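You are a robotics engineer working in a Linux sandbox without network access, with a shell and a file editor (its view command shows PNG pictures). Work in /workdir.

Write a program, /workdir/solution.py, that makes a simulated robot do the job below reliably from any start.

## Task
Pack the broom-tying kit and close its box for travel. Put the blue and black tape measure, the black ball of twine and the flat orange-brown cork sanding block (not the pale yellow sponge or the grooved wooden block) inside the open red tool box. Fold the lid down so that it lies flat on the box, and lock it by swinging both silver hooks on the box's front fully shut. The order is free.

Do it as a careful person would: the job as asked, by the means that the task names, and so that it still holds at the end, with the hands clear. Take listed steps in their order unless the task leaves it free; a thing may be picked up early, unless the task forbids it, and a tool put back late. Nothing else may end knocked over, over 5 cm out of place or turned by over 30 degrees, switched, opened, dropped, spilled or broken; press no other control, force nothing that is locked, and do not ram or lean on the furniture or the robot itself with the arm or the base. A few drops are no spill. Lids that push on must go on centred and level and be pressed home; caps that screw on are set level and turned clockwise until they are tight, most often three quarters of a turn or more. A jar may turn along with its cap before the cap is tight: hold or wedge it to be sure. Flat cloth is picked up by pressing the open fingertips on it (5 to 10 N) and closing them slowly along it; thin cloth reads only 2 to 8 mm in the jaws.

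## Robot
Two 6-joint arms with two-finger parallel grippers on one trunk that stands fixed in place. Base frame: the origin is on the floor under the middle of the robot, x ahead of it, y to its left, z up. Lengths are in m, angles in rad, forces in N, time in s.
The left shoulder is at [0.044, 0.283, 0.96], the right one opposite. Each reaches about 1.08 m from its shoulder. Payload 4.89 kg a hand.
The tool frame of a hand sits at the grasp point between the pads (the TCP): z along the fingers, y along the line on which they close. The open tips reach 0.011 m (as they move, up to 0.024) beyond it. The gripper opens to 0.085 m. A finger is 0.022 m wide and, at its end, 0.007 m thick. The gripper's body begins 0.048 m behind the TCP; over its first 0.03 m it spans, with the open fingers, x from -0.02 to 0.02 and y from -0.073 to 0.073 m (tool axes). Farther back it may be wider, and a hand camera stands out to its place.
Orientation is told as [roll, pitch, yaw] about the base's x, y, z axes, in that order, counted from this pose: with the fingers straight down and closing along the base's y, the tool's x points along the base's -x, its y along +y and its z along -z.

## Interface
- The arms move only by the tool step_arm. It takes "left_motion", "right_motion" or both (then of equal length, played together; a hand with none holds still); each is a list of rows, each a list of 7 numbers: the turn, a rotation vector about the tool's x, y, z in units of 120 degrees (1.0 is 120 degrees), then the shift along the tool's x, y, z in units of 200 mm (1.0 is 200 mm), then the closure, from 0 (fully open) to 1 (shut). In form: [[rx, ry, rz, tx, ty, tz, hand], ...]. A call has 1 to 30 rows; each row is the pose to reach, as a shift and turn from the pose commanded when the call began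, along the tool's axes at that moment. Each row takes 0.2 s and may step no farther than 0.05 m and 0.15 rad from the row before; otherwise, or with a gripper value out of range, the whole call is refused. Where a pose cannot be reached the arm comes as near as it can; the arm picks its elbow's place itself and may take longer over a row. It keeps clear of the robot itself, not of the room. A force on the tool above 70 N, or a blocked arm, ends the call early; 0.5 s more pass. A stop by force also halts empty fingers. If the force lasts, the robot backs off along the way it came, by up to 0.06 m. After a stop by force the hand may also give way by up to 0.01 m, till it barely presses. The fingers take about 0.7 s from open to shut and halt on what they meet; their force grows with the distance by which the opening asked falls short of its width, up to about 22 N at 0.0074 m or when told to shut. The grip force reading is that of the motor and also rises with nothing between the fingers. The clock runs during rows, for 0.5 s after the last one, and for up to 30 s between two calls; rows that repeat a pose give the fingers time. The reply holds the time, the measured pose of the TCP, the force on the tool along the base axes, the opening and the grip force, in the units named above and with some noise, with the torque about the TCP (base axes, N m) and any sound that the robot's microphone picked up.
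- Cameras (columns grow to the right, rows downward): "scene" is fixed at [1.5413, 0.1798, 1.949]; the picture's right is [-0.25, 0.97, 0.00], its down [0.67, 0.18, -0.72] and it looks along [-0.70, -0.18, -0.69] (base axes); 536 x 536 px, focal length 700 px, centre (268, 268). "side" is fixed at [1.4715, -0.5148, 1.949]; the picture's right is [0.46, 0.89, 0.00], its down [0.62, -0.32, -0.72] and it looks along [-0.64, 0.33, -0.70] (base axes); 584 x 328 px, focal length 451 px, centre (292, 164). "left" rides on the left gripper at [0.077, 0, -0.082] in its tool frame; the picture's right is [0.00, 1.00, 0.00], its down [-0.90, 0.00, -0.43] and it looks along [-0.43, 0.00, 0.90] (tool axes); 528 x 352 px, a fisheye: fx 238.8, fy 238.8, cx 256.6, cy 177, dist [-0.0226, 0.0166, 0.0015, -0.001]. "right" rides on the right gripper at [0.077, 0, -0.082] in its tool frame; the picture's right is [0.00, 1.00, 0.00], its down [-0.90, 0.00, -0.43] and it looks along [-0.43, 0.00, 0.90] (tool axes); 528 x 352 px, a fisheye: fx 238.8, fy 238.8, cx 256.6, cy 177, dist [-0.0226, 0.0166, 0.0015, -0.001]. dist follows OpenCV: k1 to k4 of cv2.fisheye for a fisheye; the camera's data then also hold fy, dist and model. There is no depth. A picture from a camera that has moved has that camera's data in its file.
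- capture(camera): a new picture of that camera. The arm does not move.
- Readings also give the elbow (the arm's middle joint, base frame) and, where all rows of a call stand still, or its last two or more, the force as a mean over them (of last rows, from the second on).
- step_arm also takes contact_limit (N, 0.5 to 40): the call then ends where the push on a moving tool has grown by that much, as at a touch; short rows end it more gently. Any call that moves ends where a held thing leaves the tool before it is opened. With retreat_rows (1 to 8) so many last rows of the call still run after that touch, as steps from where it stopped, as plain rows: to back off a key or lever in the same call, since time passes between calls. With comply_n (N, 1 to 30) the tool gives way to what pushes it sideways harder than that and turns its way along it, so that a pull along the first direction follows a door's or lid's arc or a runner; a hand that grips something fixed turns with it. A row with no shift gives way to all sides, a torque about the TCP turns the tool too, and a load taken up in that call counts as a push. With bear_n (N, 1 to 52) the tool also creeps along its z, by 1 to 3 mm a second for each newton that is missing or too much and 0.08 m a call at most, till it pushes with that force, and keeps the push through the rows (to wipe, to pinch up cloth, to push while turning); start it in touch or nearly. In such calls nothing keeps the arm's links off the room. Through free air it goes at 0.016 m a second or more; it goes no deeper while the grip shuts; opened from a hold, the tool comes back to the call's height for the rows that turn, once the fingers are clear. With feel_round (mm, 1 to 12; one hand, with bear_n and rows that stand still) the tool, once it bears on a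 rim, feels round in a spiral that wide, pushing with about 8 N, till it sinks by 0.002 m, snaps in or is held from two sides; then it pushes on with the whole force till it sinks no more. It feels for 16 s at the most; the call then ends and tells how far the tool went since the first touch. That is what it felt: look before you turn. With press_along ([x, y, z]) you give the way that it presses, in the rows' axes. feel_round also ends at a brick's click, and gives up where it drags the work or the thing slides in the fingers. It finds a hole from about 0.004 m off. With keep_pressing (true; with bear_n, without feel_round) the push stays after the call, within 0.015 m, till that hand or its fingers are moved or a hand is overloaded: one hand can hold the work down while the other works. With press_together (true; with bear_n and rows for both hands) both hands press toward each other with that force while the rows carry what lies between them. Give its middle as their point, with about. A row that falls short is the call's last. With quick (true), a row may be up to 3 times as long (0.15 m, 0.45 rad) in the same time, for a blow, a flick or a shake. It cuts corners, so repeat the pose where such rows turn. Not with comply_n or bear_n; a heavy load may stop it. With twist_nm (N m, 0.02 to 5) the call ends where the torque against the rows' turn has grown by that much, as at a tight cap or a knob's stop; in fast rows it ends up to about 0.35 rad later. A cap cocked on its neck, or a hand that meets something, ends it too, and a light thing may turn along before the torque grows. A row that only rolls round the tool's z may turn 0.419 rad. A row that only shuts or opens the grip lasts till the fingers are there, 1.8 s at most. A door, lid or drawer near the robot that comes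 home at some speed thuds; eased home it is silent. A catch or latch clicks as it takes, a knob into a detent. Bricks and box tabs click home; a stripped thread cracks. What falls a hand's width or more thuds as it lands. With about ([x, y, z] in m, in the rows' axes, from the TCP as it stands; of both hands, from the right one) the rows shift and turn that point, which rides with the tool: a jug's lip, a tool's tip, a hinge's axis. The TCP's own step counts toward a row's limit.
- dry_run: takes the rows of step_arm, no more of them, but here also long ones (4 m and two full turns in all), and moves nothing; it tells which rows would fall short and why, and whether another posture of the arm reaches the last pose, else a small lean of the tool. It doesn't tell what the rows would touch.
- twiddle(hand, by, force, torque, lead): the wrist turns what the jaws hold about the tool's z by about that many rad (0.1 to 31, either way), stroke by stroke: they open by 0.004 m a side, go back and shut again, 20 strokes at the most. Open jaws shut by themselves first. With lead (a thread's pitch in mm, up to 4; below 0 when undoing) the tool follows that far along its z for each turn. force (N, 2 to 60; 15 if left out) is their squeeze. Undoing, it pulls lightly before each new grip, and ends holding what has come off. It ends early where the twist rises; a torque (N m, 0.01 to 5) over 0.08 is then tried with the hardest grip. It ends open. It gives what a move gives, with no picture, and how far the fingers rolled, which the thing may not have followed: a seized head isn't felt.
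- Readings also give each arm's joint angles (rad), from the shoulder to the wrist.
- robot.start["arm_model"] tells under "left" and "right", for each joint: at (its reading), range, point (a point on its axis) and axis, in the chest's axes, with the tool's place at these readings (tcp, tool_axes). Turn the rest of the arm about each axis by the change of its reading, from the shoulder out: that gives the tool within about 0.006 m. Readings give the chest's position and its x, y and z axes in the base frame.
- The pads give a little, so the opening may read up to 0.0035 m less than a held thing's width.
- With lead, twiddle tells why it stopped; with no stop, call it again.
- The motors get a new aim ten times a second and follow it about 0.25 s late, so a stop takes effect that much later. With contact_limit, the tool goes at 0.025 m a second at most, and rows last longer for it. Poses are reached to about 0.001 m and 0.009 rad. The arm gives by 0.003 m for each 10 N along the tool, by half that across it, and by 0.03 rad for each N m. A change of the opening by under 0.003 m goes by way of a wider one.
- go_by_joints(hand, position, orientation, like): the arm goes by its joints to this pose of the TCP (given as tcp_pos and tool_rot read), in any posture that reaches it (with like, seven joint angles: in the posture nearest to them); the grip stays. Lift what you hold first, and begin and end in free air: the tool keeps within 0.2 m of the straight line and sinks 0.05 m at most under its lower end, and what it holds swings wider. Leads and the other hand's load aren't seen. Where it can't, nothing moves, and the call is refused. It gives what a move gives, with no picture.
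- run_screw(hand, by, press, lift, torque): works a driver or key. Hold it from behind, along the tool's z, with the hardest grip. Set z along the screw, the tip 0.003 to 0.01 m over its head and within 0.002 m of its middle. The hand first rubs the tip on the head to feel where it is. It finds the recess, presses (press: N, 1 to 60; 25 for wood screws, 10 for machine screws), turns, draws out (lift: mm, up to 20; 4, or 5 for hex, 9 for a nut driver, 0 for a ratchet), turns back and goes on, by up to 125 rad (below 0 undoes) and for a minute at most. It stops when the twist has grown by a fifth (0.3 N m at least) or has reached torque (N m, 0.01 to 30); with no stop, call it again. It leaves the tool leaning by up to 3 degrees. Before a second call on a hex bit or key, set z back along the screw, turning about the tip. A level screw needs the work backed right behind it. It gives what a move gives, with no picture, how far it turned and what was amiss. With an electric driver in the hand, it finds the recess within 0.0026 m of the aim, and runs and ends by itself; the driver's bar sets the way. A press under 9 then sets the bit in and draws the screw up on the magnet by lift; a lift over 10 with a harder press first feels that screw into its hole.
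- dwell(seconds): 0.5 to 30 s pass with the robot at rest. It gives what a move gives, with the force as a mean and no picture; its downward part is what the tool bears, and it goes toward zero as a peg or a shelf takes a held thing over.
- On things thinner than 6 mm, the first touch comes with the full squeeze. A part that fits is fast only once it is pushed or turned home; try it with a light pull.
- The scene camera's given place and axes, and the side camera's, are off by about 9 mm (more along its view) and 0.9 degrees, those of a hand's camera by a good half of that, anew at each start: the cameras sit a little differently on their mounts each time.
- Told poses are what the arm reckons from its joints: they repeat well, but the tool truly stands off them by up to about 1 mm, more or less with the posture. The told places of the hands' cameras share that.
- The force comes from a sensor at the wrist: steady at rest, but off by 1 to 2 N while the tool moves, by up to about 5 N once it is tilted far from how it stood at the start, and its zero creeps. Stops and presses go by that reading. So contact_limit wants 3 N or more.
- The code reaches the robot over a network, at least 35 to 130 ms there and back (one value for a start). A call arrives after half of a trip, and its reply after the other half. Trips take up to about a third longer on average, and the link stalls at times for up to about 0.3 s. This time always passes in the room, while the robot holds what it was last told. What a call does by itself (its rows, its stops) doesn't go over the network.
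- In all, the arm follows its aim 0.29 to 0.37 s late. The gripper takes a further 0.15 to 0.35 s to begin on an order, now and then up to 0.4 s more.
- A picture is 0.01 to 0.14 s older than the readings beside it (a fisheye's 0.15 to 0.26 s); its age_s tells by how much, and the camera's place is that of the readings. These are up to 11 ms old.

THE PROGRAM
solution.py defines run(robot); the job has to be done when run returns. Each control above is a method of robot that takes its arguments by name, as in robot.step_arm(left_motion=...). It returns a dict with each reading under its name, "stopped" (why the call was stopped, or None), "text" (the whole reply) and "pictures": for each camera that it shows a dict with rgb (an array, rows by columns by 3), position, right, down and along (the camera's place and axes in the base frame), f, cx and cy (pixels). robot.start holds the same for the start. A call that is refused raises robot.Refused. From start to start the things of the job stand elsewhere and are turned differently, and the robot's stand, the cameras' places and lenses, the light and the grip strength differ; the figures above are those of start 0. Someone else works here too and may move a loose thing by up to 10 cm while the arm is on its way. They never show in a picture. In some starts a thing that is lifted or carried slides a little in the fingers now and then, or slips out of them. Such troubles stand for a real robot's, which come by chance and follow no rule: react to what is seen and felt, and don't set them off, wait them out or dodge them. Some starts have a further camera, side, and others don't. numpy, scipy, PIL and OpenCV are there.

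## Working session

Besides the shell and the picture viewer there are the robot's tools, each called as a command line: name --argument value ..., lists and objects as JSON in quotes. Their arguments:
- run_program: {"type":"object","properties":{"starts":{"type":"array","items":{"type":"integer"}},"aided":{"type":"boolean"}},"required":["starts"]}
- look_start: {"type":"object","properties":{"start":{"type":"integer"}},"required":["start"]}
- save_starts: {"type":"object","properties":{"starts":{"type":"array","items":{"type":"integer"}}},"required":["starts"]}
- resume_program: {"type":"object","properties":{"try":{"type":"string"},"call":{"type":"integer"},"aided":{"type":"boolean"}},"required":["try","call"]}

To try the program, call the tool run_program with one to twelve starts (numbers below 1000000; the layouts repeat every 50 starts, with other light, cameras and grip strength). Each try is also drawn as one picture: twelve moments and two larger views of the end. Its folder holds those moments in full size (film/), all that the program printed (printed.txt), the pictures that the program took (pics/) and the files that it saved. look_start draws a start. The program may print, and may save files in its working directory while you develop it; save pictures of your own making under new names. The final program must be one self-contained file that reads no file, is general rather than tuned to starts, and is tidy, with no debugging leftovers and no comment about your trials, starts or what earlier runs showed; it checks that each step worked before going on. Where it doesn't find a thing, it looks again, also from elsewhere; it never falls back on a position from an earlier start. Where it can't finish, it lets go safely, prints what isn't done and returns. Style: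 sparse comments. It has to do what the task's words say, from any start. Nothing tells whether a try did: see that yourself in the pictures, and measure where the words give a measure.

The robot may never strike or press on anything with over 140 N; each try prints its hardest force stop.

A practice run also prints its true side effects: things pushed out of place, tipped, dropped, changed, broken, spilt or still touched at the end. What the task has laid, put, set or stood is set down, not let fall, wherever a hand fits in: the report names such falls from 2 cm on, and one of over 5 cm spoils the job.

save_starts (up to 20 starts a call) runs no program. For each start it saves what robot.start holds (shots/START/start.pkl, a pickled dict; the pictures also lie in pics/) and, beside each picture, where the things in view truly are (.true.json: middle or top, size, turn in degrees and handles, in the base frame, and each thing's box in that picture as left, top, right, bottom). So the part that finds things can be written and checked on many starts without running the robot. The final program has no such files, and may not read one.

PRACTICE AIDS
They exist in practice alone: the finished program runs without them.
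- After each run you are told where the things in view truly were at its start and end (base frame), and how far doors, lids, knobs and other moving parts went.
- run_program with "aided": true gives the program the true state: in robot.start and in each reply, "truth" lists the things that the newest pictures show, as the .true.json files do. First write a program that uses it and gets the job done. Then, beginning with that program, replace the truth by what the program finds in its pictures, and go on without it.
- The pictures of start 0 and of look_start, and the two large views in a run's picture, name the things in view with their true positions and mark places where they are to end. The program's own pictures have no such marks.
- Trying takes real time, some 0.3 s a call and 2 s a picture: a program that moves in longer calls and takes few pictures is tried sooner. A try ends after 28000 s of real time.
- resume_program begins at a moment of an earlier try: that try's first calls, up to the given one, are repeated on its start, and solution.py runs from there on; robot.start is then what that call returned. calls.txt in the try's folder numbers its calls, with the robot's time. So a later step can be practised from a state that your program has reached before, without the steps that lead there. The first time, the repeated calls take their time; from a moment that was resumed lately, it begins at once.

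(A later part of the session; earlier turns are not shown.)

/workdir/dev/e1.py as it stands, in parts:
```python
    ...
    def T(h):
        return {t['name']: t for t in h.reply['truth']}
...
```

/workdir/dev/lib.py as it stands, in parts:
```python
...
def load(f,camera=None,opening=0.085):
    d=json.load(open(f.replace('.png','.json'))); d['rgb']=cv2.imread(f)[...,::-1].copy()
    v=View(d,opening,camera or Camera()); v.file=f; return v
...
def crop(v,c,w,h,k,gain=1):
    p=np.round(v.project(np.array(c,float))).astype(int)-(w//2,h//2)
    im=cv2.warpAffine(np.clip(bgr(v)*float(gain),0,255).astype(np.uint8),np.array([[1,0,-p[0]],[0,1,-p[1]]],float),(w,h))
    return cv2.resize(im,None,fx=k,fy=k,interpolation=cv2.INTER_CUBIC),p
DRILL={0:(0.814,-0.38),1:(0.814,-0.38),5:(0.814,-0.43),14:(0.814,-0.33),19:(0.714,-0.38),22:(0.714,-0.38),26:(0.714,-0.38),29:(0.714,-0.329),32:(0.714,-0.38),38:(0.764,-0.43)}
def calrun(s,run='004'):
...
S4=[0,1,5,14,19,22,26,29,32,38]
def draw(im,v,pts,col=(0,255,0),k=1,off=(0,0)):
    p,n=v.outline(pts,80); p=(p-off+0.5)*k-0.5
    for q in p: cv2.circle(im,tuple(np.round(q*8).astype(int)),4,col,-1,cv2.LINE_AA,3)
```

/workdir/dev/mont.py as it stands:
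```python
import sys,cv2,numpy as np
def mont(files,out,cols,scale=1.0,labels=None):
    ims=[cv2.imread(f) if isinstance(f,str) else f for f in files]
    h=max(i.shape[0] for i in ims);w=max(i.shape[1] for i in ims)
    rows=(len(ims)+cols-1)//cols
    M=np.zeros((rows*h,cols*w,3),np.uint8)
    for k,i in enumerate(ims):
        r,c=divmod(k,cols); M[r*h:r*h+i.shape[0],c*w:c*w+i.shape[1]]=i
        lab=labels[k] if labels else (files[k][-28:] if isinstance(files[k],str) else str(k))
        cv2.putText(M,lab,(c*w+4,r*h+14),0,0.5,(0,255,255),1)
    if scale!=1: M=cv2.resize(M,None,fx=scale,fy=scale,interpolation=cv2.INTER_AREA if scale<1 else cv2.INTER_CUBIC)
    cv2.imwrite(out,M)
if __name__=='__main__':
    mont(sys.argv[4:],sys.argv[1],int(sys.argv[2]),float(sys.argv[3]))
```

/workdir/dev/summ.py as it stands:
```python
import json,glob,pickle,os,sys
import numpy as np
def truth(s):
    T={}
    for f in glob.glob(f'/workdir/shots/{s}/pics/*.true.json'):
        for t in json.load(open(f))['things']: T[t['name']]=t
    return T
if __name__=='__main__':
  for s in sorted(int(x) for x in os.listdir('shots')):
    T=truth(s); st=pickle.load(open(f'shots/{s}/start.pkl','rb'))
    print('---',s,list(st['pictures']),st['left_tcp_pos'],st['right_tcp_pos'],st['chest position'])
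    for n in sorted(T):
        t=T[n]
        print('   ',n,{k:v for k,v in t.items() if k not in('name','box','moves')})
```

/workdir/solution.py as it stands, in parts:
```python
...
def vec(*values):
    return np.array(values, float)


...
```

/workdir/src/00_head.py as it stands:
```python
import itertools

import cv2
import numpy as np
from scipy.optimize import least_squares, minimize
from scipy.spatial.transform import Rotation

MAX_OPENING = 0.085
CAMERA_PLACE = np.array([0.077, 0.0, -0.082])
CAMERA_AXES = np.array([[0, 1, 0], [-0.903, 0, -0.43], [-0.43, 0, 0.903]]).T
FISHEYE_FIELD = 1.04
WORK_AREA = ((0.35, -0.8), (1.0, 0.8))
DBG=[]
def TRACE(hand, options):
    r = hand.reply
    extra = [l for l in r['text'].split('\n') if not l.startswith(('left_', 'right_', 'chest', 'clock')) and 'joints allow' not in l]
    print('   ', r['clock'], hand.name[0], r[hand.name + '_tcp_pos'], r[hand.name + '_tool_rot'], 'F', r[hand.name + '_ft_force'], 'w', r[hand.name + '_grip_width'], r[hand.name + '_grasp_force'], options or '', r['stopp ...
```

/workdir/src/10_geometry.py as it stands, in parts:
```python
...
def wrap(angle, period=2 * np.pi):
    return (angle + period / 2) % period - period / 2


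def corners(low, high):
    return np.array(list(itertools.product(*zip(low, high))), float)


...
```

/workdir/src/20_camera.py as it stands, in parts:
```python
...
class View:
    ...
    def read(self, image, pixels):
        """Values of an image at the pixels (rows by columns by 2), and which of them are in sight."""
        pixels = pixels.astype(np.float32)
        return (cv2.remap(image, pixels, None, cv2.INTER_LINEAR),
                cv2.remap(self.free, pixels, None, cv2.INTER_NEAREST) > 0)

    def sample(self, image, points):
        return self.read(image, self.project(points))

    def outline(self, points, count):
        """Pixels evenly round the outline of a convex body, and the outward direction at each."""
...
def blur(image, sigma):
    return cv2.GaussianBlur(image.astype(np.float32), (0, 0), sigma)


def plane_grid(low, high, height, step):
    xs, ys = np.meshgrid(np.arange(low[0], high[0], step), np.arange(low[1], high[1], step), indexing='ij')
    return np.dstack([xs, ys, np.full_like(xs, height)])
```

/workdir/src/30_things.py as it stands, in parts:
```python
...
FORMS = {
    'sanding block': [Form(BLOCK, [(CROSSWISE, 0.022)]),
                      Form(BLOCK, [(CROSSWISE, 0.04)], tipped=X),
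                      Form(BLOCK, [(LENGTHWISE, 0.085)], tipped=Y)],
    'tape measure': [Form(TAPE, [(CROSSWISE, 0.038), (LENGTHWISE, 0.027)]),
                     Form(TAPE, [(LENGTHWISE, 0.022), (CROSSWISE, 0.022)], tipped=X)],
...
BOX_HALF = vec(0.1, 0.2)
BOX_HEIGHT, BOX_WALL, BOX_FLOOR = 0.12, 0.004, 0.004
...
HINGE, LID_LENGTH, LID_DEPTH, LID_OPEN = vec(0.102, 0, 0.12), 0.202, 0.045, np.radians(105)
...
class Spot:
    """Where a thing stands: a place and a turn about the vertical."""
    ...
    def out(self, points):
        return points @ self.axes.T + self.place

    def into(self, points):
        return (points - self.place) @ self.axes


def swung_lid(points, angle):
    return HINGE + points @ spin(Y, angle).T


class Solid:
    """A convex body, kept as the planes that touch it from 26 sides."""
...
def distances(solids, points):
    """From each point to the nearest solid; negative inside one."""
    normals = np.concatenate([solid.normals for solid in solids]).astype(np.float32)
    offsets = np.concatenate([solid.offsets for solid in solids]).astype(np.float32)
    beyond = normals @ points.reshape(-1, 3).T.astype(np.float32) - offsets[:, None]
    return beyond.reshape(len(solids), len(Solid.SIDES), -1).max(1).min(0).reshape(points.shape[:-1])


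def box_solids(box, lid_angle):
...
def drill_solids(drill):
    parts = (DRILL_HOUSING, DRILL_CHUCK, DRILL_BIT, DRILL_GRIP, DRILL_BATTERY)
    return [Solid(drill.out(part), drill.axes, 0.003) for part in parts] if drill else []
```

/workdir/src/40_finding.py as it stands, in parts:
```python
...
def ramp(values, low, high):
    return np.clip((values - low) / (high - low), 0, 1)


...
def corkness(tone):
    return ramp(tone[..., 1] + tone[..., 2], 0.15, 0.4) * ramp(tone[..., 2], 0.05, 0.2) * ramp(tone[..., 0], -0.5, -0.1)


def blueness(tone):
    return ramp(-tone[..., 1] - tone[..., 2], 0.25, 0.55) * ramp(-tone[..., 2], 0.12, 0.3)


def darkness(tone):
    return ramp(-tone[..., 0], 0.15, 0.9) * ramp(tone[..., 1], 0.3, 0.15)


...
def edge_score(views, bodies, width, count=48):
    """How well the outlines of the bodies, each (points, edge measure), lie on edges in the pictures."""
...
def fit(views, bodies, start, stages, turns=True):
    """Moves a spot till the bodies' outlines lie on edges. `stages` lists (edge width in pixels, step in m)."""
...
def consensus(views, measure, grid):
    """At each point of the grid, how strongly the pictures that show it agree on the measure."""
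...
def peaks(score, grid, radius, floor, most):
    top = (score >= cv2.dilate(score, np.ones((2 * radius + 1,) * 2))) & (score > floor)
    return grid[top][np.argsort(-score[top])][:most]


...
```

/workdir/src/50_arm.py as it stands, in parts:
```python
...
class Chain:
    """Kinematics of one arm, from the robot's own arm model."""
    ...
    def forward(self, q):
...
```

```bash
cd /workdir; cat >> src/40_finding.py <<'EOF'


class Thing:
    def __init__(self, name, form, spot, score):
        self.name, self.form, self.spot, self.score = name, form, spot, score
        self.points = spot.out(form.points)
        self.centre = spot.place + form.size[2] / 2 * Z
        self.solid = Solid(self.points, spot.axes)


def clear_views(views, solids, place):
    """The pictures in which a thing standing at the place would be well in sight."""
    marks = place + corners((-0.015, -0.015, 0.015), (0.015, 0.015, 0.045))
    clear = []
    for view in views:
        hidden = (distances(solids, np.linspace(marks, marks + 0.8 * (view.place - marks), 50)) < 0.003).any(0)
        if (view.sample(view.tone, marks[None])[1][0] & ~hidden).sum() >= 5:
            clear.append(view)
    return clear


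def tones_within(views, points):
    tones = []
    for view in views:
        pixels, _ = view.outline(points, 48)
        tone, seen = view.read(view.tone, np.linspace(pixels.mean(0), pixels, 14)[2:-1])
        tones.append(tone[seen])
    return np.concatenate(tones)


def fit_thing(name, form, views, start):
    bodies = [(form.points, cork_edge if name == 'sanding block' else dark_edge)]
    spot, score = fit(views, bodies, start, ((4, 0.008), (2, 0.003)), not form.round)
    return Thing(name, form, spot, score)


def best_turn(name, form, views, place):
    measure = cork_edge if name == 'sanding block' else dark_edge
    spots = [Spot(*place[:2], yaw, place[2]) for yaw in np.arange(1 if form.round else 8) * np.pi / 8]
    return max(spots, key=lambda spot: edge_score(views, [(spot.out(form.points), measure)], 5))
EOF
cat > dev/t4.py <<'EOF'
from lib import *
names=list(FORMS)
for s in S4:
    h,V=calrun(s); T=truth(s); t=time.time(); tb=T['tool box']
    b=Spot(tb['centre'][0]-0.002,tb['centre'][1],np.radians(tb['yaw']+90),h); d=Spot(*DRILL[s],np.radians(82),h)
    solids=box_solids(b,LID_OPEN)+drill_solids(d)
    views=V['right'][1:]+V['left'][1:]
    grid=plane_grid(*WORK_AREA,h+0.025,0.005)
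    free=distances(solids,grid)>0.008
    c=consensus(views,corkness,grid); k=consensus(views,darkness,grid)
    print('---',s)
    for nm,m in (('sanding block',blur(c,3)),('dark',blur(k,2.5)-blur(k,12))):
        P=peaks(m*free,grid,7,0.03,14)
        rows=[]
        for i,p in enumerate(P):
            p=vec(p[0],p[1],h); vs=clear_views(views,solids,p)
            if len(vs)<1: continue
            who=[n for n in T if 'centre' in T[n] and np.hypot(*(p[:2]-T[n]['centre'][:2]))<0.04]
            for name in ([nm] if nm!='dark' else names[1:]):
              for fi,form in enumerate(FORMS[name][:1]):
                th=fit_thing(name,form,vs,best_turn(name,form,vs,p)); tn=tones_within(vs,th.points)
                if len(tn)==0: continue
                e=''
                if name in who: e=f"ERR {((th.spot.place[:2]-T[name]['centre'][:2])*1000).round(1)} {wrap(np.degrees(th.spot.yaw)-T[name]['yaw'],180)*(not form.round):.0f}"
                rows.append((name,-th.score,f"{name[:4]} #{i} {th.spot.place[:2].round(2)} n{len(vs)} s={th.score:.2f} cork={corkness(tn).mean():.2f} blue={blueness(tn).mean():.3f} dark={darkness(tn).mean():.2f} sd={tn[:,0].std():.2f} {[w[:5] for w in who]} {e}"))
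        for name in names:
            for r in sorted(r for r in rows if r[0]==name)[:3 if name==names[1] else 2]: print('  ',r[2])
    print('   t',round(time.time()-t,1))
EOF
cd dev; python3 t4.py
```

```text
--- 0
   sand #0 [ 0.81 -0.19] n6 s=0.70 cork=0.82 blue=0.002 dark=0.03 sd=0.34 ['sandi'] ERR [-1.5  0.8] -2
   sand #2 [0.81 0.58] n4 s=0.65 cork=0.48 blue=0.000 dark=0.14 sd=0.35 [] 
   tape #2 [ 0.7  -0.22] n7 s=0.64 cork=0.00 blue=0.213 dark=0.40 sd=0.37 ['tape '] ERR [-2.   0.1] 1
   tape #0 [ 0.61 -0.47] n5 s=0.45 cork=0.00 blue=0.000 dark=0.64 sd=0.28 ['ball '] 
   tape #13 [0.94 0.71] n4 s=0.43 cork=0.00 blue=0.002 dark=0.32 sd=0.25 [] 
   ball #0 [ 0.61 -0.47] n5 s=0.59 cork=0.00 blue=0.000 dark=0.57 sd=0.27 ['ball '] ERR [-1.3  2.5] 0
   ball #2 [ 0.69 -0.22] n7 s=0.41 cork=0.00 blue=0.193 dark=0.27 sd=0.33 ['tape '] 
   t 2.8
--- 1
   sand #0 [ 0.54 -0.02] n7 s=0.74 cork=0.91 blue=0.000 dark=0.01 sd=0.27 ['sandi'] ERR [-0.  -0.9] -0
   sand #2 [0.81 0.58] n4 s=0.64 cork=0.47 blue=0.000 dark=0.13 sd=0.37 [] 
   tape #2 [ 0.56 -0.2 ] n6 s=0.39 cork=0.00 blue=0.000 dark=0.57 sd=0.24 ['ball '] 
   tape #6 [0.48 0.2 ] n5 s=0.32 cork=0.00 blue=0.000 dark=0.58 sd=0.29 [] 
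   tape #12 [0.48 0.08] n6 s=0.32 cork=0.00 blue=0.000 dark=0.48 sd=0.40 [] 
   ball #2 [ 0.57 -0.19] n6 s=0.63 cork=0.00 blue=0.000 dark=0.42 sd=0.23 ['ball '] ERR [ 0.2 -0.8] -0
   ball #1 [ 0.64 -0.34] n6 s=0.40 cork=0.00 blue=0.130 dark=0.28 sd=0.33 ['tape '] 
   t 2.6
--- 5
   sand #0 [ 0.83 -0.2 ] n5 s=0.70 cork=0.81 blue=0.005 dark=0.03 sd=0.35 ['sandi'] ERR [ 2.2 -2.4] 1
   sand #3 [ 1.   -0.86] n2 s=0.52 cork=0.48 blue=0.000 dark=0.24 sd=0.41 [] 
   tape #2 [ 0.73 -0.26] n5 s=0.67 cork=0.00 blue=0.272 dark=0.40 sd=0.36 ['tape '] ERR [ 1.3 -2.2] -1
   tape #0 [ 0.64 -0.4 ] n6 s=0.43 cork=0.00 blue=0.000 dark=0.62 sd=0.33 ['ball '] 
   tape #13 [0.94 0.66] n5 s=0.36 cork=0.00 blue=0.001 dark=0.26 sd=0.25 [] 
   ball #0 [ 0.65 -0.41] n6 s=0.61 cork=0.00 blue=0.000 dark=0.51 sd=0.31 ['ball '] ERR [ 0.1 -2.5] -0
   ball #2 [ 0.73 -0.26] n5 s=0.43 cork=0.00 blue=0.224 dark=0.30 sd=0.33 ['tape '] 
   t 2.8
--- 14
   sand #0 [ 0.58 -0.06] n7 s=0.74 cork=0.91 blue=0.000 dark=0.02 sd=0.29 ['sandi'] ERR [0.5 0.3] -1
   sand #2 [0.82 0.62] n4 s=0.52 cork=0.48 blue=0.000 dark=0.10 sd=0.35 [] 
   tape #3 [ 0.8  -0.16] n6 s=0.65 cork=0.00 blue=0.272 dark=0.43 sd=0.40 ['tape '] ERR [ 0.7 -0.3] -2
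   tape #12 [0.94 0.75] n4 s=0.51 cork=0.00 blue=0.003 dark=0.27 sd=0.26 [] 
   tape #0 [ 0.7  -0.11] n8 s=0.47 cork=0.00 blue=0.000 dark=0.65 sd=0.33 ['ball '] 
   ball #0 [ 0.7  -0.11] n8 s=0.52 cork=0.00 blue=0.000 dark=0.53 sd=0.34 ['ball '] ERR [-2.6 -1.7] 0
   ball #3 [ 0.79 -0.16] n6 s=0.46 cork=0.00 blue=0.231 dark=0.35 sd=0.36 ['tape '] 
   t 2.6
--- 19
   sand #0 [ 0.44 -0.03] n5 s=0.73 cork=0.89 blue=0.000 dark=0.03 sd=0.30 ['sandi'] ERR [-0.4  0.6] -0
   sand #1 [0.73 0.57] n6 s=0.44 cork=0.58 blue=0.000 dark=0.11 sd=0.39 [] 
   tape #3 [ 1.01 -0.7 ] n3 s=0.53 cork=0.03 blue=0.000 dark=0.91 sd=0.40 [] 
   tape #6 [0.85 0.71] n5 s=0.50 cork=0.00 blue=0.000 dark=0.40 sd=0.27 [] 
   tape #0 [ 0.61 -0.47] n5 s=0.45 cork=0.00 blue=0.000 dark=0.80 sd=0.30 ['ball '] 
   ball #0 [ 0.61 -0.47] n5 s=0.65 cork=0.00 blue=0.000 dark=0.75 sd=0.29 ['ball '] ERR [-1.  -0.9] -0
   ball #3 [ 1.01 -0.68] n3 s=0.52 cork=0.06 blue=0.000 dark=0.86 sd=0.47 [] 
   t 2.5
--- 22
   sand #0 [0.49 0.05] n5 s=0.72 cork=0.91 blue=0.000 dark=0.02 sd=0.26 ['sandi'] ERR [0.1 0.6] 0
   sand #2 [ 0.89 -0.83] n2 s=0.43 cork=0.45 blue=0.000 dark=0.28 sd=0.37 [] 
   tape #2 [ 0.49 -0.33] n5 s=0.72 cork=0.00 blue=0.190 dark=0.45 sd=0.30 ['tape '] ERR [ 0.5 -1.7] -0
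   tape #4 [ 1.02 -0.7 ] n4 s=0.53 cork=0.03 blue=0.001 dark=0.93 sd=0.37 [] 
   tape #5 [0.85 0.71] n5 s=0.51 cork=0.00 blue=0.000 dark=0.33 sd=0.22 [] 
   ball #0 [ 0.58 -0.49] n5 s=0.62 cork=0.00 blue=0.000 dark=0.73 sd=0.28 ['ball '] ERR [ 0.6 -1.4] 0
   ball #9 [ 1.02 -0.7 ] n3 s=0.56 cork=0.08 blue=0.000 dark=0.84 sd=0.48 [] 
   t 2.8
--- 26
   sand #0 [ 0.44 -0.12] n6 s=0.74 cork=0.89 blue=0.000 dark=0.03 sd=0.31 ['sandi'] ERR [-1.3 -0.7] 0
   sand #12 [0.96 0.38] n2 s=0.43 cork=0.02 blue=0.000 dark=0.04 sd=0.27 [] 
   tape #1 [ 0.71 -0.24] n6 s=0.64 cork=0.00 blue=0.254 dark=0.51 sd=0.42 ['tape '] ERR [-3.6 -2.5] 2
   tape #7 [0.85 0.71] n5 s=0.51 cork=0.00 blue=0.002 dark=0.36 sd=0.27 [] 
   tape #5 [ 1.03 -0.69] n2 s=0.49 cork=0.02 blue=0.009 dark=0.91 sd=0.37 [] 
   ball #2 [ 0.49 -0.27] n6 s=0.66 cork=0.00 blue=0.000 dark=0.56 sd=0.26 ['ball '] ERR [-2.1 -0.4] 0
   ball #6 [ 1.01 -0.69] n4 s=0.52 cork=0.07 blue=0.003 dark=0.87 sd=0.51 [] 
   t 3.4
--- 29
   sand #0 [ 0.48 -0.11] n7 s=0.73 cork=0.89 blue=0.000 dark=0.02 sd=0.30 ['sandi'] ERR [-0.   0.1] -1
   sand #2 [0.71 0.64] n5 s=0.57 cork=0.49 blue=0.000 dark=0.12 sd=0.44 [] 
   tape #4 [ 1.02 -0.63] n4 s=0.50 cork=0.03 blue=0.001 dark=0.92 sd=0.40 [] 
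   tape #5 [0.84 0.76] n5 s=0.46 cork=0.00 blue=0.000 dark=0.34 sd=0.24 [] 
   tape #0 [ 0.67 -0.15] n7 s=0.44 cork=0.00 blue=0.000 dark=0.68 sd=0.32 ['ball '] 
   ball #0 [ 0.68 -0.15] n7 s=0.61 cork=0.00 blue=0.000 dark=0.55 sd=0.32 ['ball '] ERR [ 0.8 -0.3] 0
   ball #4 [ 1.01 -0.62] n4 s=0.50 cork=0.04 blue=0.001 dark=0.89 sd=0.43 [] 
   t 2.3
--- 32
   sand #0 [ 0.53 -0.17] n6 s=0.73 cork=0.96 blue=0.000 dark=0.01 sd=0.19 ['sandi'] ERR [0.1 1.1] 1
   sand #13 [0.96 0.37] n2 s=0.46 cork=0.04 blue=0.000 dark=0.06 sd=0.34 [] 
   tape #3 [ 1.01 -0.69] n4 s=0.52 cork=0.02 blue=0.001 dark=0.93 sd=0.36 [] 
   tape #5 [0.85 0.71] n5 s=0.51 cork=0.00 blue=0.000 dark=0.37 sd=0.24 [] 
   tape #0 [ 0.44 -0.38] n6 s=0.49 cork=0.00 blue=0.000 dark=0.78 sd=0.28 ['ball '] 
   ball #0 [ 0.44 -0.39] n6 s=0.69 cork=0.00 blue=0.000 dark=0.75 sd=0.26 ['ball '] ERR [1.3 2.1] 0
   ball #3 [ 1.02 -0.68] n4 s=0.51 cork=0.08 blue=0.001 dark=0.83 sd=0.50 [] 
   t 2.0
--- 38
   sand #0 [ 0.51 -0.17] n6 s=0.73 cork=0.96 blue=0.000 dark=0.01 sd=0.20 ['sandi'] ERR [-0.5 -0.1] 0
   sand #1 [0.77 0.53] n4 s=0.46 cork=0.57 blue=0.000 dark=0.12 sd=0.41 [] 
   tape #4 [ 0.53 -0.01] n7 s=0.70 cork=0.00 blue=0.206 dark=0.48 sd=0.42 ['tape '] ERR [0.2 0.5] 1
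   tape #8 [ 1.06 -0.75] n2 s=0.52 cork=0.00 blue=0.009 dark=0.99 sd=0.19 [] 
   tape #10 [0.9  0.66] n5 s=0.49 cork=0.00 blue=0.000 dark=0.30 sd=0.27 [] 
   ball #0 [ 0.48 -0.44] n6 s=0.65 cork=0.00 blue=0.000 dark=0.71 sd=0.23 ['ball '] ERR [-1.   0.8] -0
   ball #13 [ 1.1  -0.76] n2 s=0.61 cork=0.00 blue=0.000 dark=0.88 sd=0.36 [] 
   t 2.2
```

```bash
cd /workdir/dev; cat > t5.py <<'EOF'
from lib import *
ims=[]
for s in (1,19,29,32):
    h,V=calrun(s); T=truth(s); t=T['tape measure']; sp=Spot(*t['centre'][:2],np.radians(t['yaw']),h)
    for v in V['right'][1:]:
        im,p=crop(v,t['centre'],76,76,4,1.6); draw(im,v,sp.out(FORMS['tape measure'][0].points),k=4,off=p); ims.append(im)
mont(ims,'/workdir/view/a.png',5,0.9)
EOF
python3 t5.py
```

```text
(no output)
```

View /workdir/view/a.png

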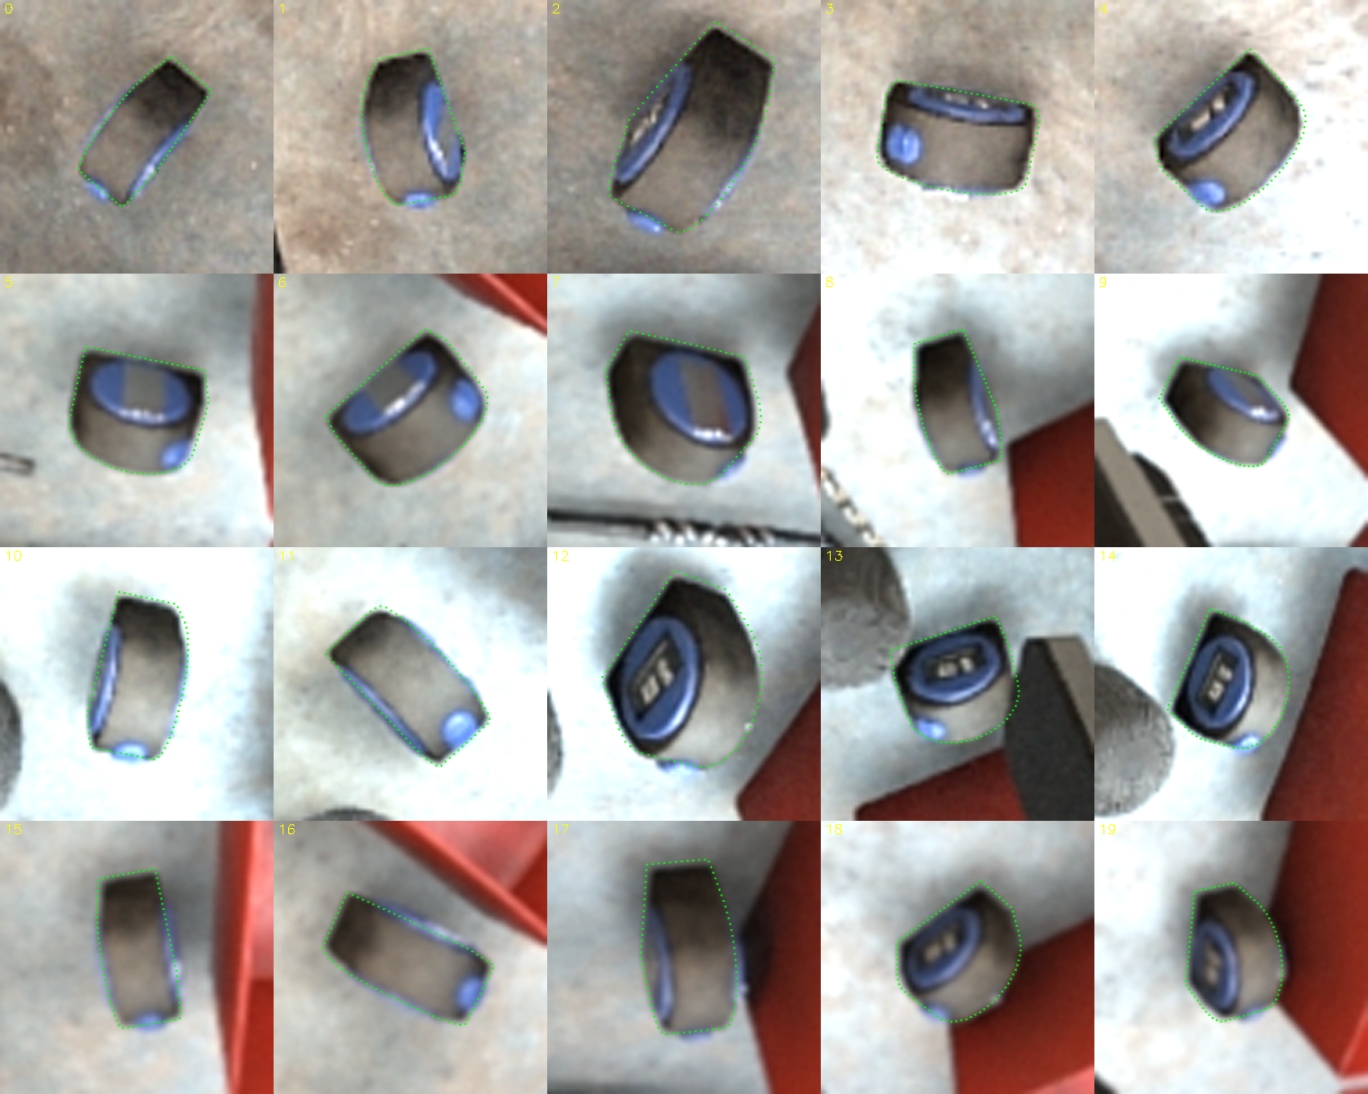

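```bash
cd /workdir; python3 - <<'EOF'
p='/workdir/src/40_finding.py'; s=open(p).read()
s=s[:s.index('class Thing:')]+'''class Thing:
    def __init__(self, name, form, spot, score=0.0):
        self.name, self.form, self.spot, self.score = name, form, spot, score
        self.points = spot.out(form.points)
        self.centre = spot.place + form.size[2] / 2 * Z
        self.solid = Solid(self.points, spot.axes)


def clear_views(views, solids, place):
    """The nearest pictures in which a thing standing at the place would be well in sight."""
    marks = place + corners((-0.015, -0.015, 0.015), (0.015, 0.015, 0.045))
    clear = []
    for view in sorted(views, key=lambda view: np.linalg.norm(view.place - place)):
        hidden = (distances(solids, np.linspace(marks, marks + 0.8 * (view.place - marks), 50)) < 0.003).any(0)
        if (view.sample(view.tone, marks[None])[1][0] & ~hidden).sum() >= 5:
            clear.append(view)
    return clear[:5]


def colour_match(name, views, points):
    """From 0 to 1: how well what lies within the outline is coloured like the named thing."""
    tones = [np.zeros((1, 3))]
    for view in views:
        pixels, _ = view.outline(points, 48)
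        tone, seen = view.read(view.tone, np.linspace(pixels.mean(0), pixels, 14)[2:-1])
        tones.append(tone[seen])
    cork, blue, dark, red = (f(np.concatenate(tones)).mean() for f in (corkness, blueness, darkness, redness))
    DBG[:] = [round(float(x), 2) for x in (cork, blue, dark, red)]
    if name == 'sanding block':
        return ramp(cork, 0.35, 0.8)
    plain = ramp(cork + red, 0.4, 0.15) * ramp(dark, 0.03, 0.15)
    return plain * (ramp(blue, 0.0, 0.04) if name == 'tape measure' else ramp(blue, 0.1, 0.03))


def edge_of(name):
    return cork_edge if name == 'sanding block' else dark_edge


def fit_thing(name, form, views, start):
    spot, score = fit(views, [(form.points, edge_of(name))], start, ((4, 0.008), (2, 0.003)), not form.round)
    return Thing(name, form, spot, score * colour_match(name, views, spot.out(form.points)))


def search_at(name, form, views, place):
    spots = [Spot(place[0] + dx, place[1] + dy, yaw, place[2])
             for dx, dy in itertools.product((-0.012, 0, 0.012), repeat=2)
             for yaw in np.arange(1 if form.round else 8) * np.pi / 8]
    spots.sort(key=lambda spot: -edge_score(views, [(spot.out(form.points), edge_of(name))], 5, 32))
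    return max((fit_thing(name, form, views, spot) for spot in spots[:3]), key=lambda thing: thing.score)


def likely_places(name, views, bench, solids, area):
    grid = plane_grid(*area, bench + 0.025, 0.005)
    if name == 'sanding block':
        score = blur(consensus(views, corkness, grid), 4)
    elif name == 'tape measure':
        score = 5 * blur(consensus(views, blueness, grid), 4)
    else:
        dark = consensus(views, darkness, grid)
        score = blur(dark, 3) - blur(dark, 12)
    return peaks(score * (distances(solids, grid) > 0.008), grid, 7, 0.04, 6)


def find_thing(name, views, box, solids, area, forms):
    """The best match for the named thing within the area, on the bench or in the box."""
    found = []
    for place in likely_places(name, views, box.place[2], solids, area):
        place[2] = box.place[2] + BOX_FLOOR * inside(box, place)
        clear = clear_views(views, solids, place)
        found += [search_at(name, form, clear, place) for form in forms if clear]
    found = [thing for thing in found if distances(solids, thing.centre[None])[0] > 0.005]
    FOUND[:] = found
    return max(found, key=lambda thing: thing.score - 0.05 * thing.form.tipped, default=None)
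'''
open(p,'w').write(s)
p='/workdir/src/30_things.py'; s=open(p).read()
s=s.replace('''def swung_lid''','''def inside(box, points, margin=0.0):
    return bool((np.abs(box.into(points)[..., :2]) < BOX_HALF - margin).all())


def swung_lid''')
open(p,'w').write(s)
p='/workdir/src/00_head.py'; s=open(p).read()
s=s.replace("DBG=[]","DBG=[]\nFOUND=[]").replace("((0.35, -0.8), (1.0, 0.8))","((0.35, -0.8), (0.98, 0.8))")
open(p,'w').write(s)
EOF
cat > dev/t4.py <<'EOF'
from lib import *
names=list(FORMS)
def report(name,th,T,views,solids):
    o=f'{name[:4]} '
    if th is None: return o+'NONE'
    colour_match(name,clear_views(views,solids,th.spot.place),th.points)
    o+=f"f{FORMS[name].index(th.form)} s={th.score:.2f} {DBG} e={((th.spot.place[:2]-T[name]['centre'][:2])*1000).round()} {wrap(np.degrees(th.spot.yaw)-T[name]['yaw'],180)*(not th.form.round):.0f}"
    same=[f.score for f in FOUND if f.form is not th.form and np.linalg.norm(f.spot.place-th.spot.place)<0.04]
    other=[f for f in FOUND if np.linalg.norm(f.spot.place-th.spot.place)>=0.04]
    o+=f" alt={max(same,default=0):.2f}"
    if other: f=max(other,key=lambda f:f.score); o+=f" other={f.score:.2f}@{f.spot.place[:2].round(2)}"
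    return o
if __name__=='__main__':
  for s in S4:
    h,V=calrun(s); T=truth(s); t=time.time(); tb=T['tool box']
    b=Spot(tb['centre'][0]-0.002,tb['centre'][1],np.radians(tb['yaw']+90),h); d=Spot(*DRILL[s],np.radians(82),h)
    solids=box_solids(b,LID_OPEN)+drill_solids(d)
    views=V['right'][1:]+V['left'][1:]
    for name in names:
        th=find_thing(name,views,b,solids,WORK_AREA,FORMS[name])
        print(s,report(name,th,T,views,solids),round(time.time()-t,1))
EOF
cd dev; python3 t4.py
```

```text
0 sand f0 s=0.70 [0.83, 0.0, 0.02, 0.0] e=[-1.  1.] -2 alt=0.55 other=0.21@[ 0.99 -0.81] 3.0
0 tape f0 s=0.68 [0.0, 0.29, 0.31, 0.0] e=[-2.  0.] 1 alt=0.47 other=0.04@[0.96 0.72] 5.0
0 ball f0 s=0.59 [0.0, 0.0, 0.57, 0.0] e=[-1.  3.] 0 alt=0.57 other=0.38@[ 0.8  -0.82] 7.2
1 sand f0 s=0.73 [0.92, 0.0, 0.01, 0.0] e=[ 0. -1.] -0 alt=0.41 other=0.17@[0.81 0.58] 2.7
1 tape f0 s=0.69 [0.0, 0.15, 0.33, 0.0] e=[ 0. -1.] 0 alt=0.42 other=0.06@[0.95 0.71] 5.3
1 ball f0 s=0.62 [0.0, 0.0, 0.37, 0.0] e=[ 0. -1.] -0 alt=0.60 other=0.38@[ 0.81 -0.82] 7.6
5 sand f0 s=0.70 [0.81, 0.01, 0.03, 0.02] e=[ 2. -3.] 0 alt=0.54 other=0.21@[0.81 0.53] 2.9
5 tape f0 s=0.68 [0.0, 0.28, 0.4, 0.0] e=[ 1. -2.] -1 alt=0.52 other=0.05@[0.95 0.67] 4.0
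5 ball f0 s=0.60 [0.0, 0.0, 0.44, 0.0] e=[ 0. -2.] -0 alt=0.59 other=0.24@[ 0.83 -0.56] 6.5
14 sand f0 s=0.72 [0.91, 0.0, 0.02, 0.0] e=[0. 1.] -1 alt=0.40 other=0.19@[ 1.   -0.77] 3.1
14 tape f0 s=0.68 [0.0, 0.28, 0.42, 0.0] e=[ 0. -0.] -2 alt=0.52 other=0.03@[0.94 0.75] 5.7
14 ball f0 s=0.56 [0.0, 0.0, 0.48, 0.0] e=[-2. -1.] 0 alt=0.52 other=0.40@[ 0.81 -0.78] 7.7
19 sand f0 s=0.73 [0.93, 0.0, 0.01, 0.0] e=[-0.  1.] -0 alt=0.38 other=0.32@[0.71 0.58] 3.2
19 tape f0 s=0.66 [0.0, 0.18, 0.5, 0.0] e=[ 1. -0.] -4 alt=0.45 3.8
19 ball f0 s=0.65 [0.0, 0.0, 0.75, 0.0] e=[-1. -1.] -0 alt=0.61 other=0.48@[ 0.99 -0.68] 5.7
22 sand f0 s=0.73 [0.91, 0.0, 0.01, 0.0] e=[-0.  1.] 1 alt=0.43 other=0.38@[0.71 0.58] 3.2
22 tape f0 s=0.69 [0.0, 0.15, 0.4, 0.0] e=[ 1. -3.] -0 alt=0.44 3.9
22 ball f0 s=0.62 [0.0, 0.0, 0.73, 0.0] e=[ 1. -2.] 0 alt=0.60 other=0.56@[ 1.   -0.64] 6.3
26 sand f0 s=0.74 [0.93, 0.0, 0.01, 0.0] e=[-2. -1.] 0 alt=0.44 other=0.34@[0.71 0.58] 3.1
26 tape f0 s=0.65 [0.0, 0.26, 0.47, 0.0] e=[-1. -2.] -1 alt=0.42 other=0.05@[0.86 0.71] 4.4
26 ball f0 s=0.65 [0.0, 0.0, 0.46, 0.0] e=[-2. -0.] 0 alt=0.68 other=0.47@[ 0.99 -0.67] 6.1
29 sand f0 s=0.72 [0.94, 0.0, 0.01, 0.0] e=[-0.  0.] -0 alt=0.41 other=0.18@[0.71 0.64] 3.1
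29 tape f0 s=0.61 [0.0, 0.16, 0.39, 0.0] e=[2. 0.] -0 alt=0.45 3.8
29 ball f0 s=0.68 [0.0, 0.0, 0.5, 0.0] e=[ 1. -1.] 0 alt=0.65 other=0.54@[ 1.   -0.62] 5.8
32 sand f0 s=0.73 [0.97, 0.0, 0.0, 0.0] e=[0. 1.] 1 alt=0.33 other=0.33@[0.71 0.58] 3.8
32 tape f0 s=0.66 [0.0, 0.11, 0.49, 0.0] e=[1. 0.] -2 alt=0.52 4.4
32 ball f0 s=0.71 [0.0, 0.0, 0.72, 0.0] e=[1. 2.] 0 alt=0.68 other=0.48@[ 1.01 -0.69] 6.6
38 sand f0 s=0.73 [0.97, 0.0, 0.0, 0.0] e=[-0. -0.] 0 alt=0.33 other=0.25@[0.76 0.54] 3.1
38 tape f0 s=0.66 [0.0, 0.18, 0.43, 0.0] e=[0. 0.] 1 alt=0.44 3.7
38 ball f0 s=0.63 [0.0, 0.0, 0.68, 0.0] e=[-1.  1.] -0 alt=0.60 other=0.27@[ 0.91 -0.22] 5.5
```

```bash
cd /workdir/dev; cat > t6.py <<'EOF'
from lib import *
st=pickle.load(open('/workdir/shots/0/start.pkl','rb'))
for h in('left','right'):
    c=Chain(st['arm_model'][h],np.array(st['chest position']))
    q=np.array(st[h+' joint angles'] if h+' joint angles' in st else st[h+'_joint angles'])[Chain.JOINTS]
    p,R,P,A=c.forward(q); print(h,q,p.round(4),st[h+'_tcp_pos'],st[h+'_elbow']); print(np.c_[P,A,c.limits,c.at].round(3))
import collections
print(collections.Counter(tuple(np.round(pickle.load(open(f'/workdir/shots/{s}/start.pkl','rb'))['chest position'],2)) for s in range(40)))
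print(np.array([pickle.load(open(f'/workdir/shots/{s}/start.pkl','rb'))['chest axes'][0] for s in range(40)]).round(3).ptp(0) if 0 else '')
for s in range(40):
    T=truth(s); b=T['tool box']
    print(s,b['centre'][:2],b['yaw']+90,*[(n[:4],T[n]['centre'][:2],T[n]['yaw']) if n in T else (n[:4],None) for n in FORMS],T.get('cordless drill',{}).get('centre'))
EOF
python3 t6.py | sed "s/[][(),']//g"
```

```text
left  0.115 -0.038  1.408  1.37   1.571  0.115 0.5094 0.233  1.2208 0.5095 0.2329 1.2204 0.043 0.4152 1.385
 0.06   0.42   0.96   0.     0.    -1.    -2.967  2.967  0.115
  0.044  0.283  0.96   0.115  0.993  0.    -1.658  1.955 -0.038
  0.043  0.415  1.385  0.115  0.993 -0.     0.035  2.862  1.409
  0.425  0.371  1.463 -0.115 -0.993 -0.    -1.152  4.765  1.37 
  0.41   0.244  1.463  0.993 -0.115 -0.    -2.967  2.967  1.571
  0.509  0.233  1.363  0.    -0.     1.    -3.054  3.054  0.115
right  0.213 -0.168  1.466  1.297  1.571  0.209  0.4286 -0.2034  1.2425 0.4285 -0.2034 1.2419 -0.011 -0.4283 1.379
 6.000e-02 -4.200e-01  9.600e-01  0.000e+00  0.000e+00  1.000e+00
  -2.967e+00  2.967e+00  2.130e-01
  3.100e-02 -2.850e-01  9.600e-01 -2.110e-01  9.770e-01  0.000e+00
  -1.658e+00  1.955e+00 -1.680e-01
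 -1.100e-02 -4.280e-01  1.379e+00 -2.110e-01  9.770e-01 -0.000e+00
   3.500e-02  2.862e+00  1.467e+00
  3.580e-01 -3.490e-01  1.485e+00  2.110e-01 -9.770e-01 -0.000e+00
  -1.152e+00  4.765e+00  1.296e+00
  3.310e-01 -2.240e-01  1.485e+00 -9.770e-01 -2.110e-01  1.000e-03
  -2.967e+00  2.967e+00  1.571e+00
  4.290e-01 -2.030e-01  1.385e+00 -1.000e-03 -0.000e+00 -1.000e+00
  -3.054e+00  3.054e+00  2.090e-01
Counter{np.float64-0.0 np.float64-0.0 np.float640.96: 40}

0 0.752 0.15 0.0 sand 0.811 -0.193 -99.0 tape 0.7 -0.219 -70.0 ball 0.611 -0.476 174.0 None
1 0.752 0.15 0.0 sand 0.543 -0.015 130.0 tape 0.643 -0.341 -44.0 ball 0.57 -0.19 77.0 None
2 0.702 0.1 0.0 sand 0.518 -0.133 -9.0 tape 0.677 -0.236 12.0 ball 0.496 -0.525 -124.0 None
3 0.702 0.2 0.0 sand 0.561 -0.111 147.0 tape 0.731 -0.111 57.0 ball 0.508 -0.265 -175.0 None
4 0.752 0.1 0.0 sand 0.581 -0.251 -2.0 tape 0.604 -0.348 -64.0 ball 0.677 -0.503 -45.0 None
5 0.752 0.1 0.0 sand 0.823 -0.194 83.0 tape 0.732 -0.261 104.0 ball 0.65 -0.412 -122.0 None
6 0.652 0.2 0.0 sand 0.447 -0.04 95.0 tape 0.597 -0.132 -13.0 ball 0.55 -0.267 84.0 None
7 0.652 0.1 0.0 sand 0.631 -0.191 -58.0 tape 0.567 -0.295 -166.0 ball 0.494 -0.388 -116.0 None
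8 0.752 0.15 0.0 sand 0.604 -0.116 -9.0 tape 0.764 -0.192 -91.0 ball 0.528 -0.277 -95.0 None
9 0.652 0.2 0.0 sand 0.491 -0.241 -9.0 tape 0.483 0.023 -150.0 ball 0.527 -0.383 -51.0 None
10 0.652 0.2 0.0 sand 0.466 -0.047 -16.0 tape 0.647 -0.166 60.0 ball 0.496 -0.291 62.0 None
11 0.652 0.15 0.0 sand 0.516 -0.29 169.0 tape 0.617 -0.178 136.0 ball 0.517 -0.51 -98.0 None
12 0.702 0.1 0.0 sand 0.588 -0.185 164.0 tape 0.479 -0.142 66.0 ball 0.563 -0.434 40.0 None
13 0.702 0.15 0.0 sand 0.633 -0.36 170.0 tape 0.507 -0.053 32.0 ball 0.54 -0.457 -101.0 None
14 0.752 0.2 0.0 sand 0.578 -0.057 -116.0 tape 0.8 -0.158 124.0 ball 0.705 -0.109 -22.0 None
15 0.652 0.15 0.0 sand 0.574 -0.289 148.0 tape 0.603 -0.101 -122.0 ball 0.446 -0.446 -22.0 0.714 -0.38 0.998
16 0.652 0.15 0.0 sand 0.511 -0.278 -27.0 tape 0.658 -0.165 41.0 ball 0.542 -0.446 125.0 0.714 -0.38 0.998
17 0.702 0.15 0.0 sand 0.539 -0.239 113.0 tape 0.493 -0.008 128.0 ball 0.574 -0.438 17.0 None
18 0.652 0.1 0.0 sand 0.505 -0.23 -172.0 tape 0.625 -0.342 -106.0 ball 0.491 -0.456 43.0 0.714 -0.43 0.998
19 0.652 0.15 0.0 sand 0.445 -0.034 137.0 tape 0.745 -0.114 77.0 ball 0.613 -0.474 -165.0 None
20 0.752 0.15 0.0 sand 0.564 -0.008 -169.0 tape 0.522 -0.237 70.0 ball 0.579 -0.445 -83.0 None
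21 0.702 0.1 0.0 sand 0.535 -0.027 82.0 tape 0.587 -0.193 171.0 ball 0.524 -0.559 -119.0 None
22 0.698 0.213 -1.0 sand 0.49 0.048 -50.0 tape 0.49 -0.332 -49.0 ball 0.577 -0.488 148.0 None
23 0.752 0.1 0.0 sand 0.551 -0.06 93.0 tape 0.853 -0.162 17.0 ball 0.678 -0.431 94.0 None
24 0.652 0.15 0.0 sand 0.534 -0.128 169.0 tape 0.483 -0.028 106.0 ball 0.661 -0.127 39.0 None
25 0.752 0.15 0.0 sand 0.656 -0.177 13.0 tape 0.783 -0.159 160.0 ball 0.781 -0.243 176.0 None
26 0.652 0.15 0.0 sand 0.445 -0.122 -22.0 tape 0.714 -0.236 158.0 ball 0.492 -0.265 171.0 None
27 0.759 0.16 -2.0 sand 0.674 -0.222 -83.0 tape 0.722 -0.361 125.0 ball 0.578 -0.493 19.0 None
28 0.702 0.2 0.0 sand 0.58 -0.067 -150.0 tape 0.652 -0.244 83.0 ball 0.495 -0.279 69.0 None
29 0.684 0.249 -3.0 sand 0.478 -0.115 -17.0 tape 0.648 -0.053 -12.0 ball 0.68 -0.147 112.0 None
30 0.652 0.2 0.0 sand 0.478 0.021 -110.0 tape 0.692 -0.192 77.0 ball 0.458 -0.149 -70.0 0.714 -0.33 0.998
31 0.702 0.15 0.0 sand 0.702 -0.126 -31.0 tape 0.564 -0.294 -6.0 ball 0.611 -0.518 114.0 None
32 0.652 0.15 0.0 sand 0.532 -0.169 91.0 tape 0.716 -0.09 12.0 ball 0.435 -0.393 -60.0 0.714 -0.38 0.998
33 0.652 0.15 0.0 sand 0.473 0.037 -40.0 tape 0.479 -0.187 -23.0 ball 0.607 -0.519 -4.0 None
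34 0.752 0.1 0.0 sand 0.578 0.036 60.0 tape 0.755 -0.272 -42.0 ball 0.616 -0.383 57.0 None
35 0.652 0.15 0.0 sand 0.452 -0.088 28.0 tape 0.701 -0.105 -172.0 ball 0.594 -0.217 3.0 None
36 0.752 0.15 0.0 sand 0.557 -0.183 -148.0 tape 0.66 -0.344 -87.0 ball 0.544 -0.385 146.0 None
37 0.702 0.15 0.0 sand 0.519 0.046 -42.0 tape 0.819 -0.136 162.0 ball 0.514 -0.19 165.0 None
38 0.744 0.202 -2.0 sand 0.506 -0.171 -116.0 tape 0.53 -0.008 118.0 ball 0.482 -0.438 -93.0 None
39 0.752 0.15 0.0 sand 0.546 -0.021 21.0 tape 0.725 -0.185 17.0 ball 0.607 -0.323 -37.0 None
```

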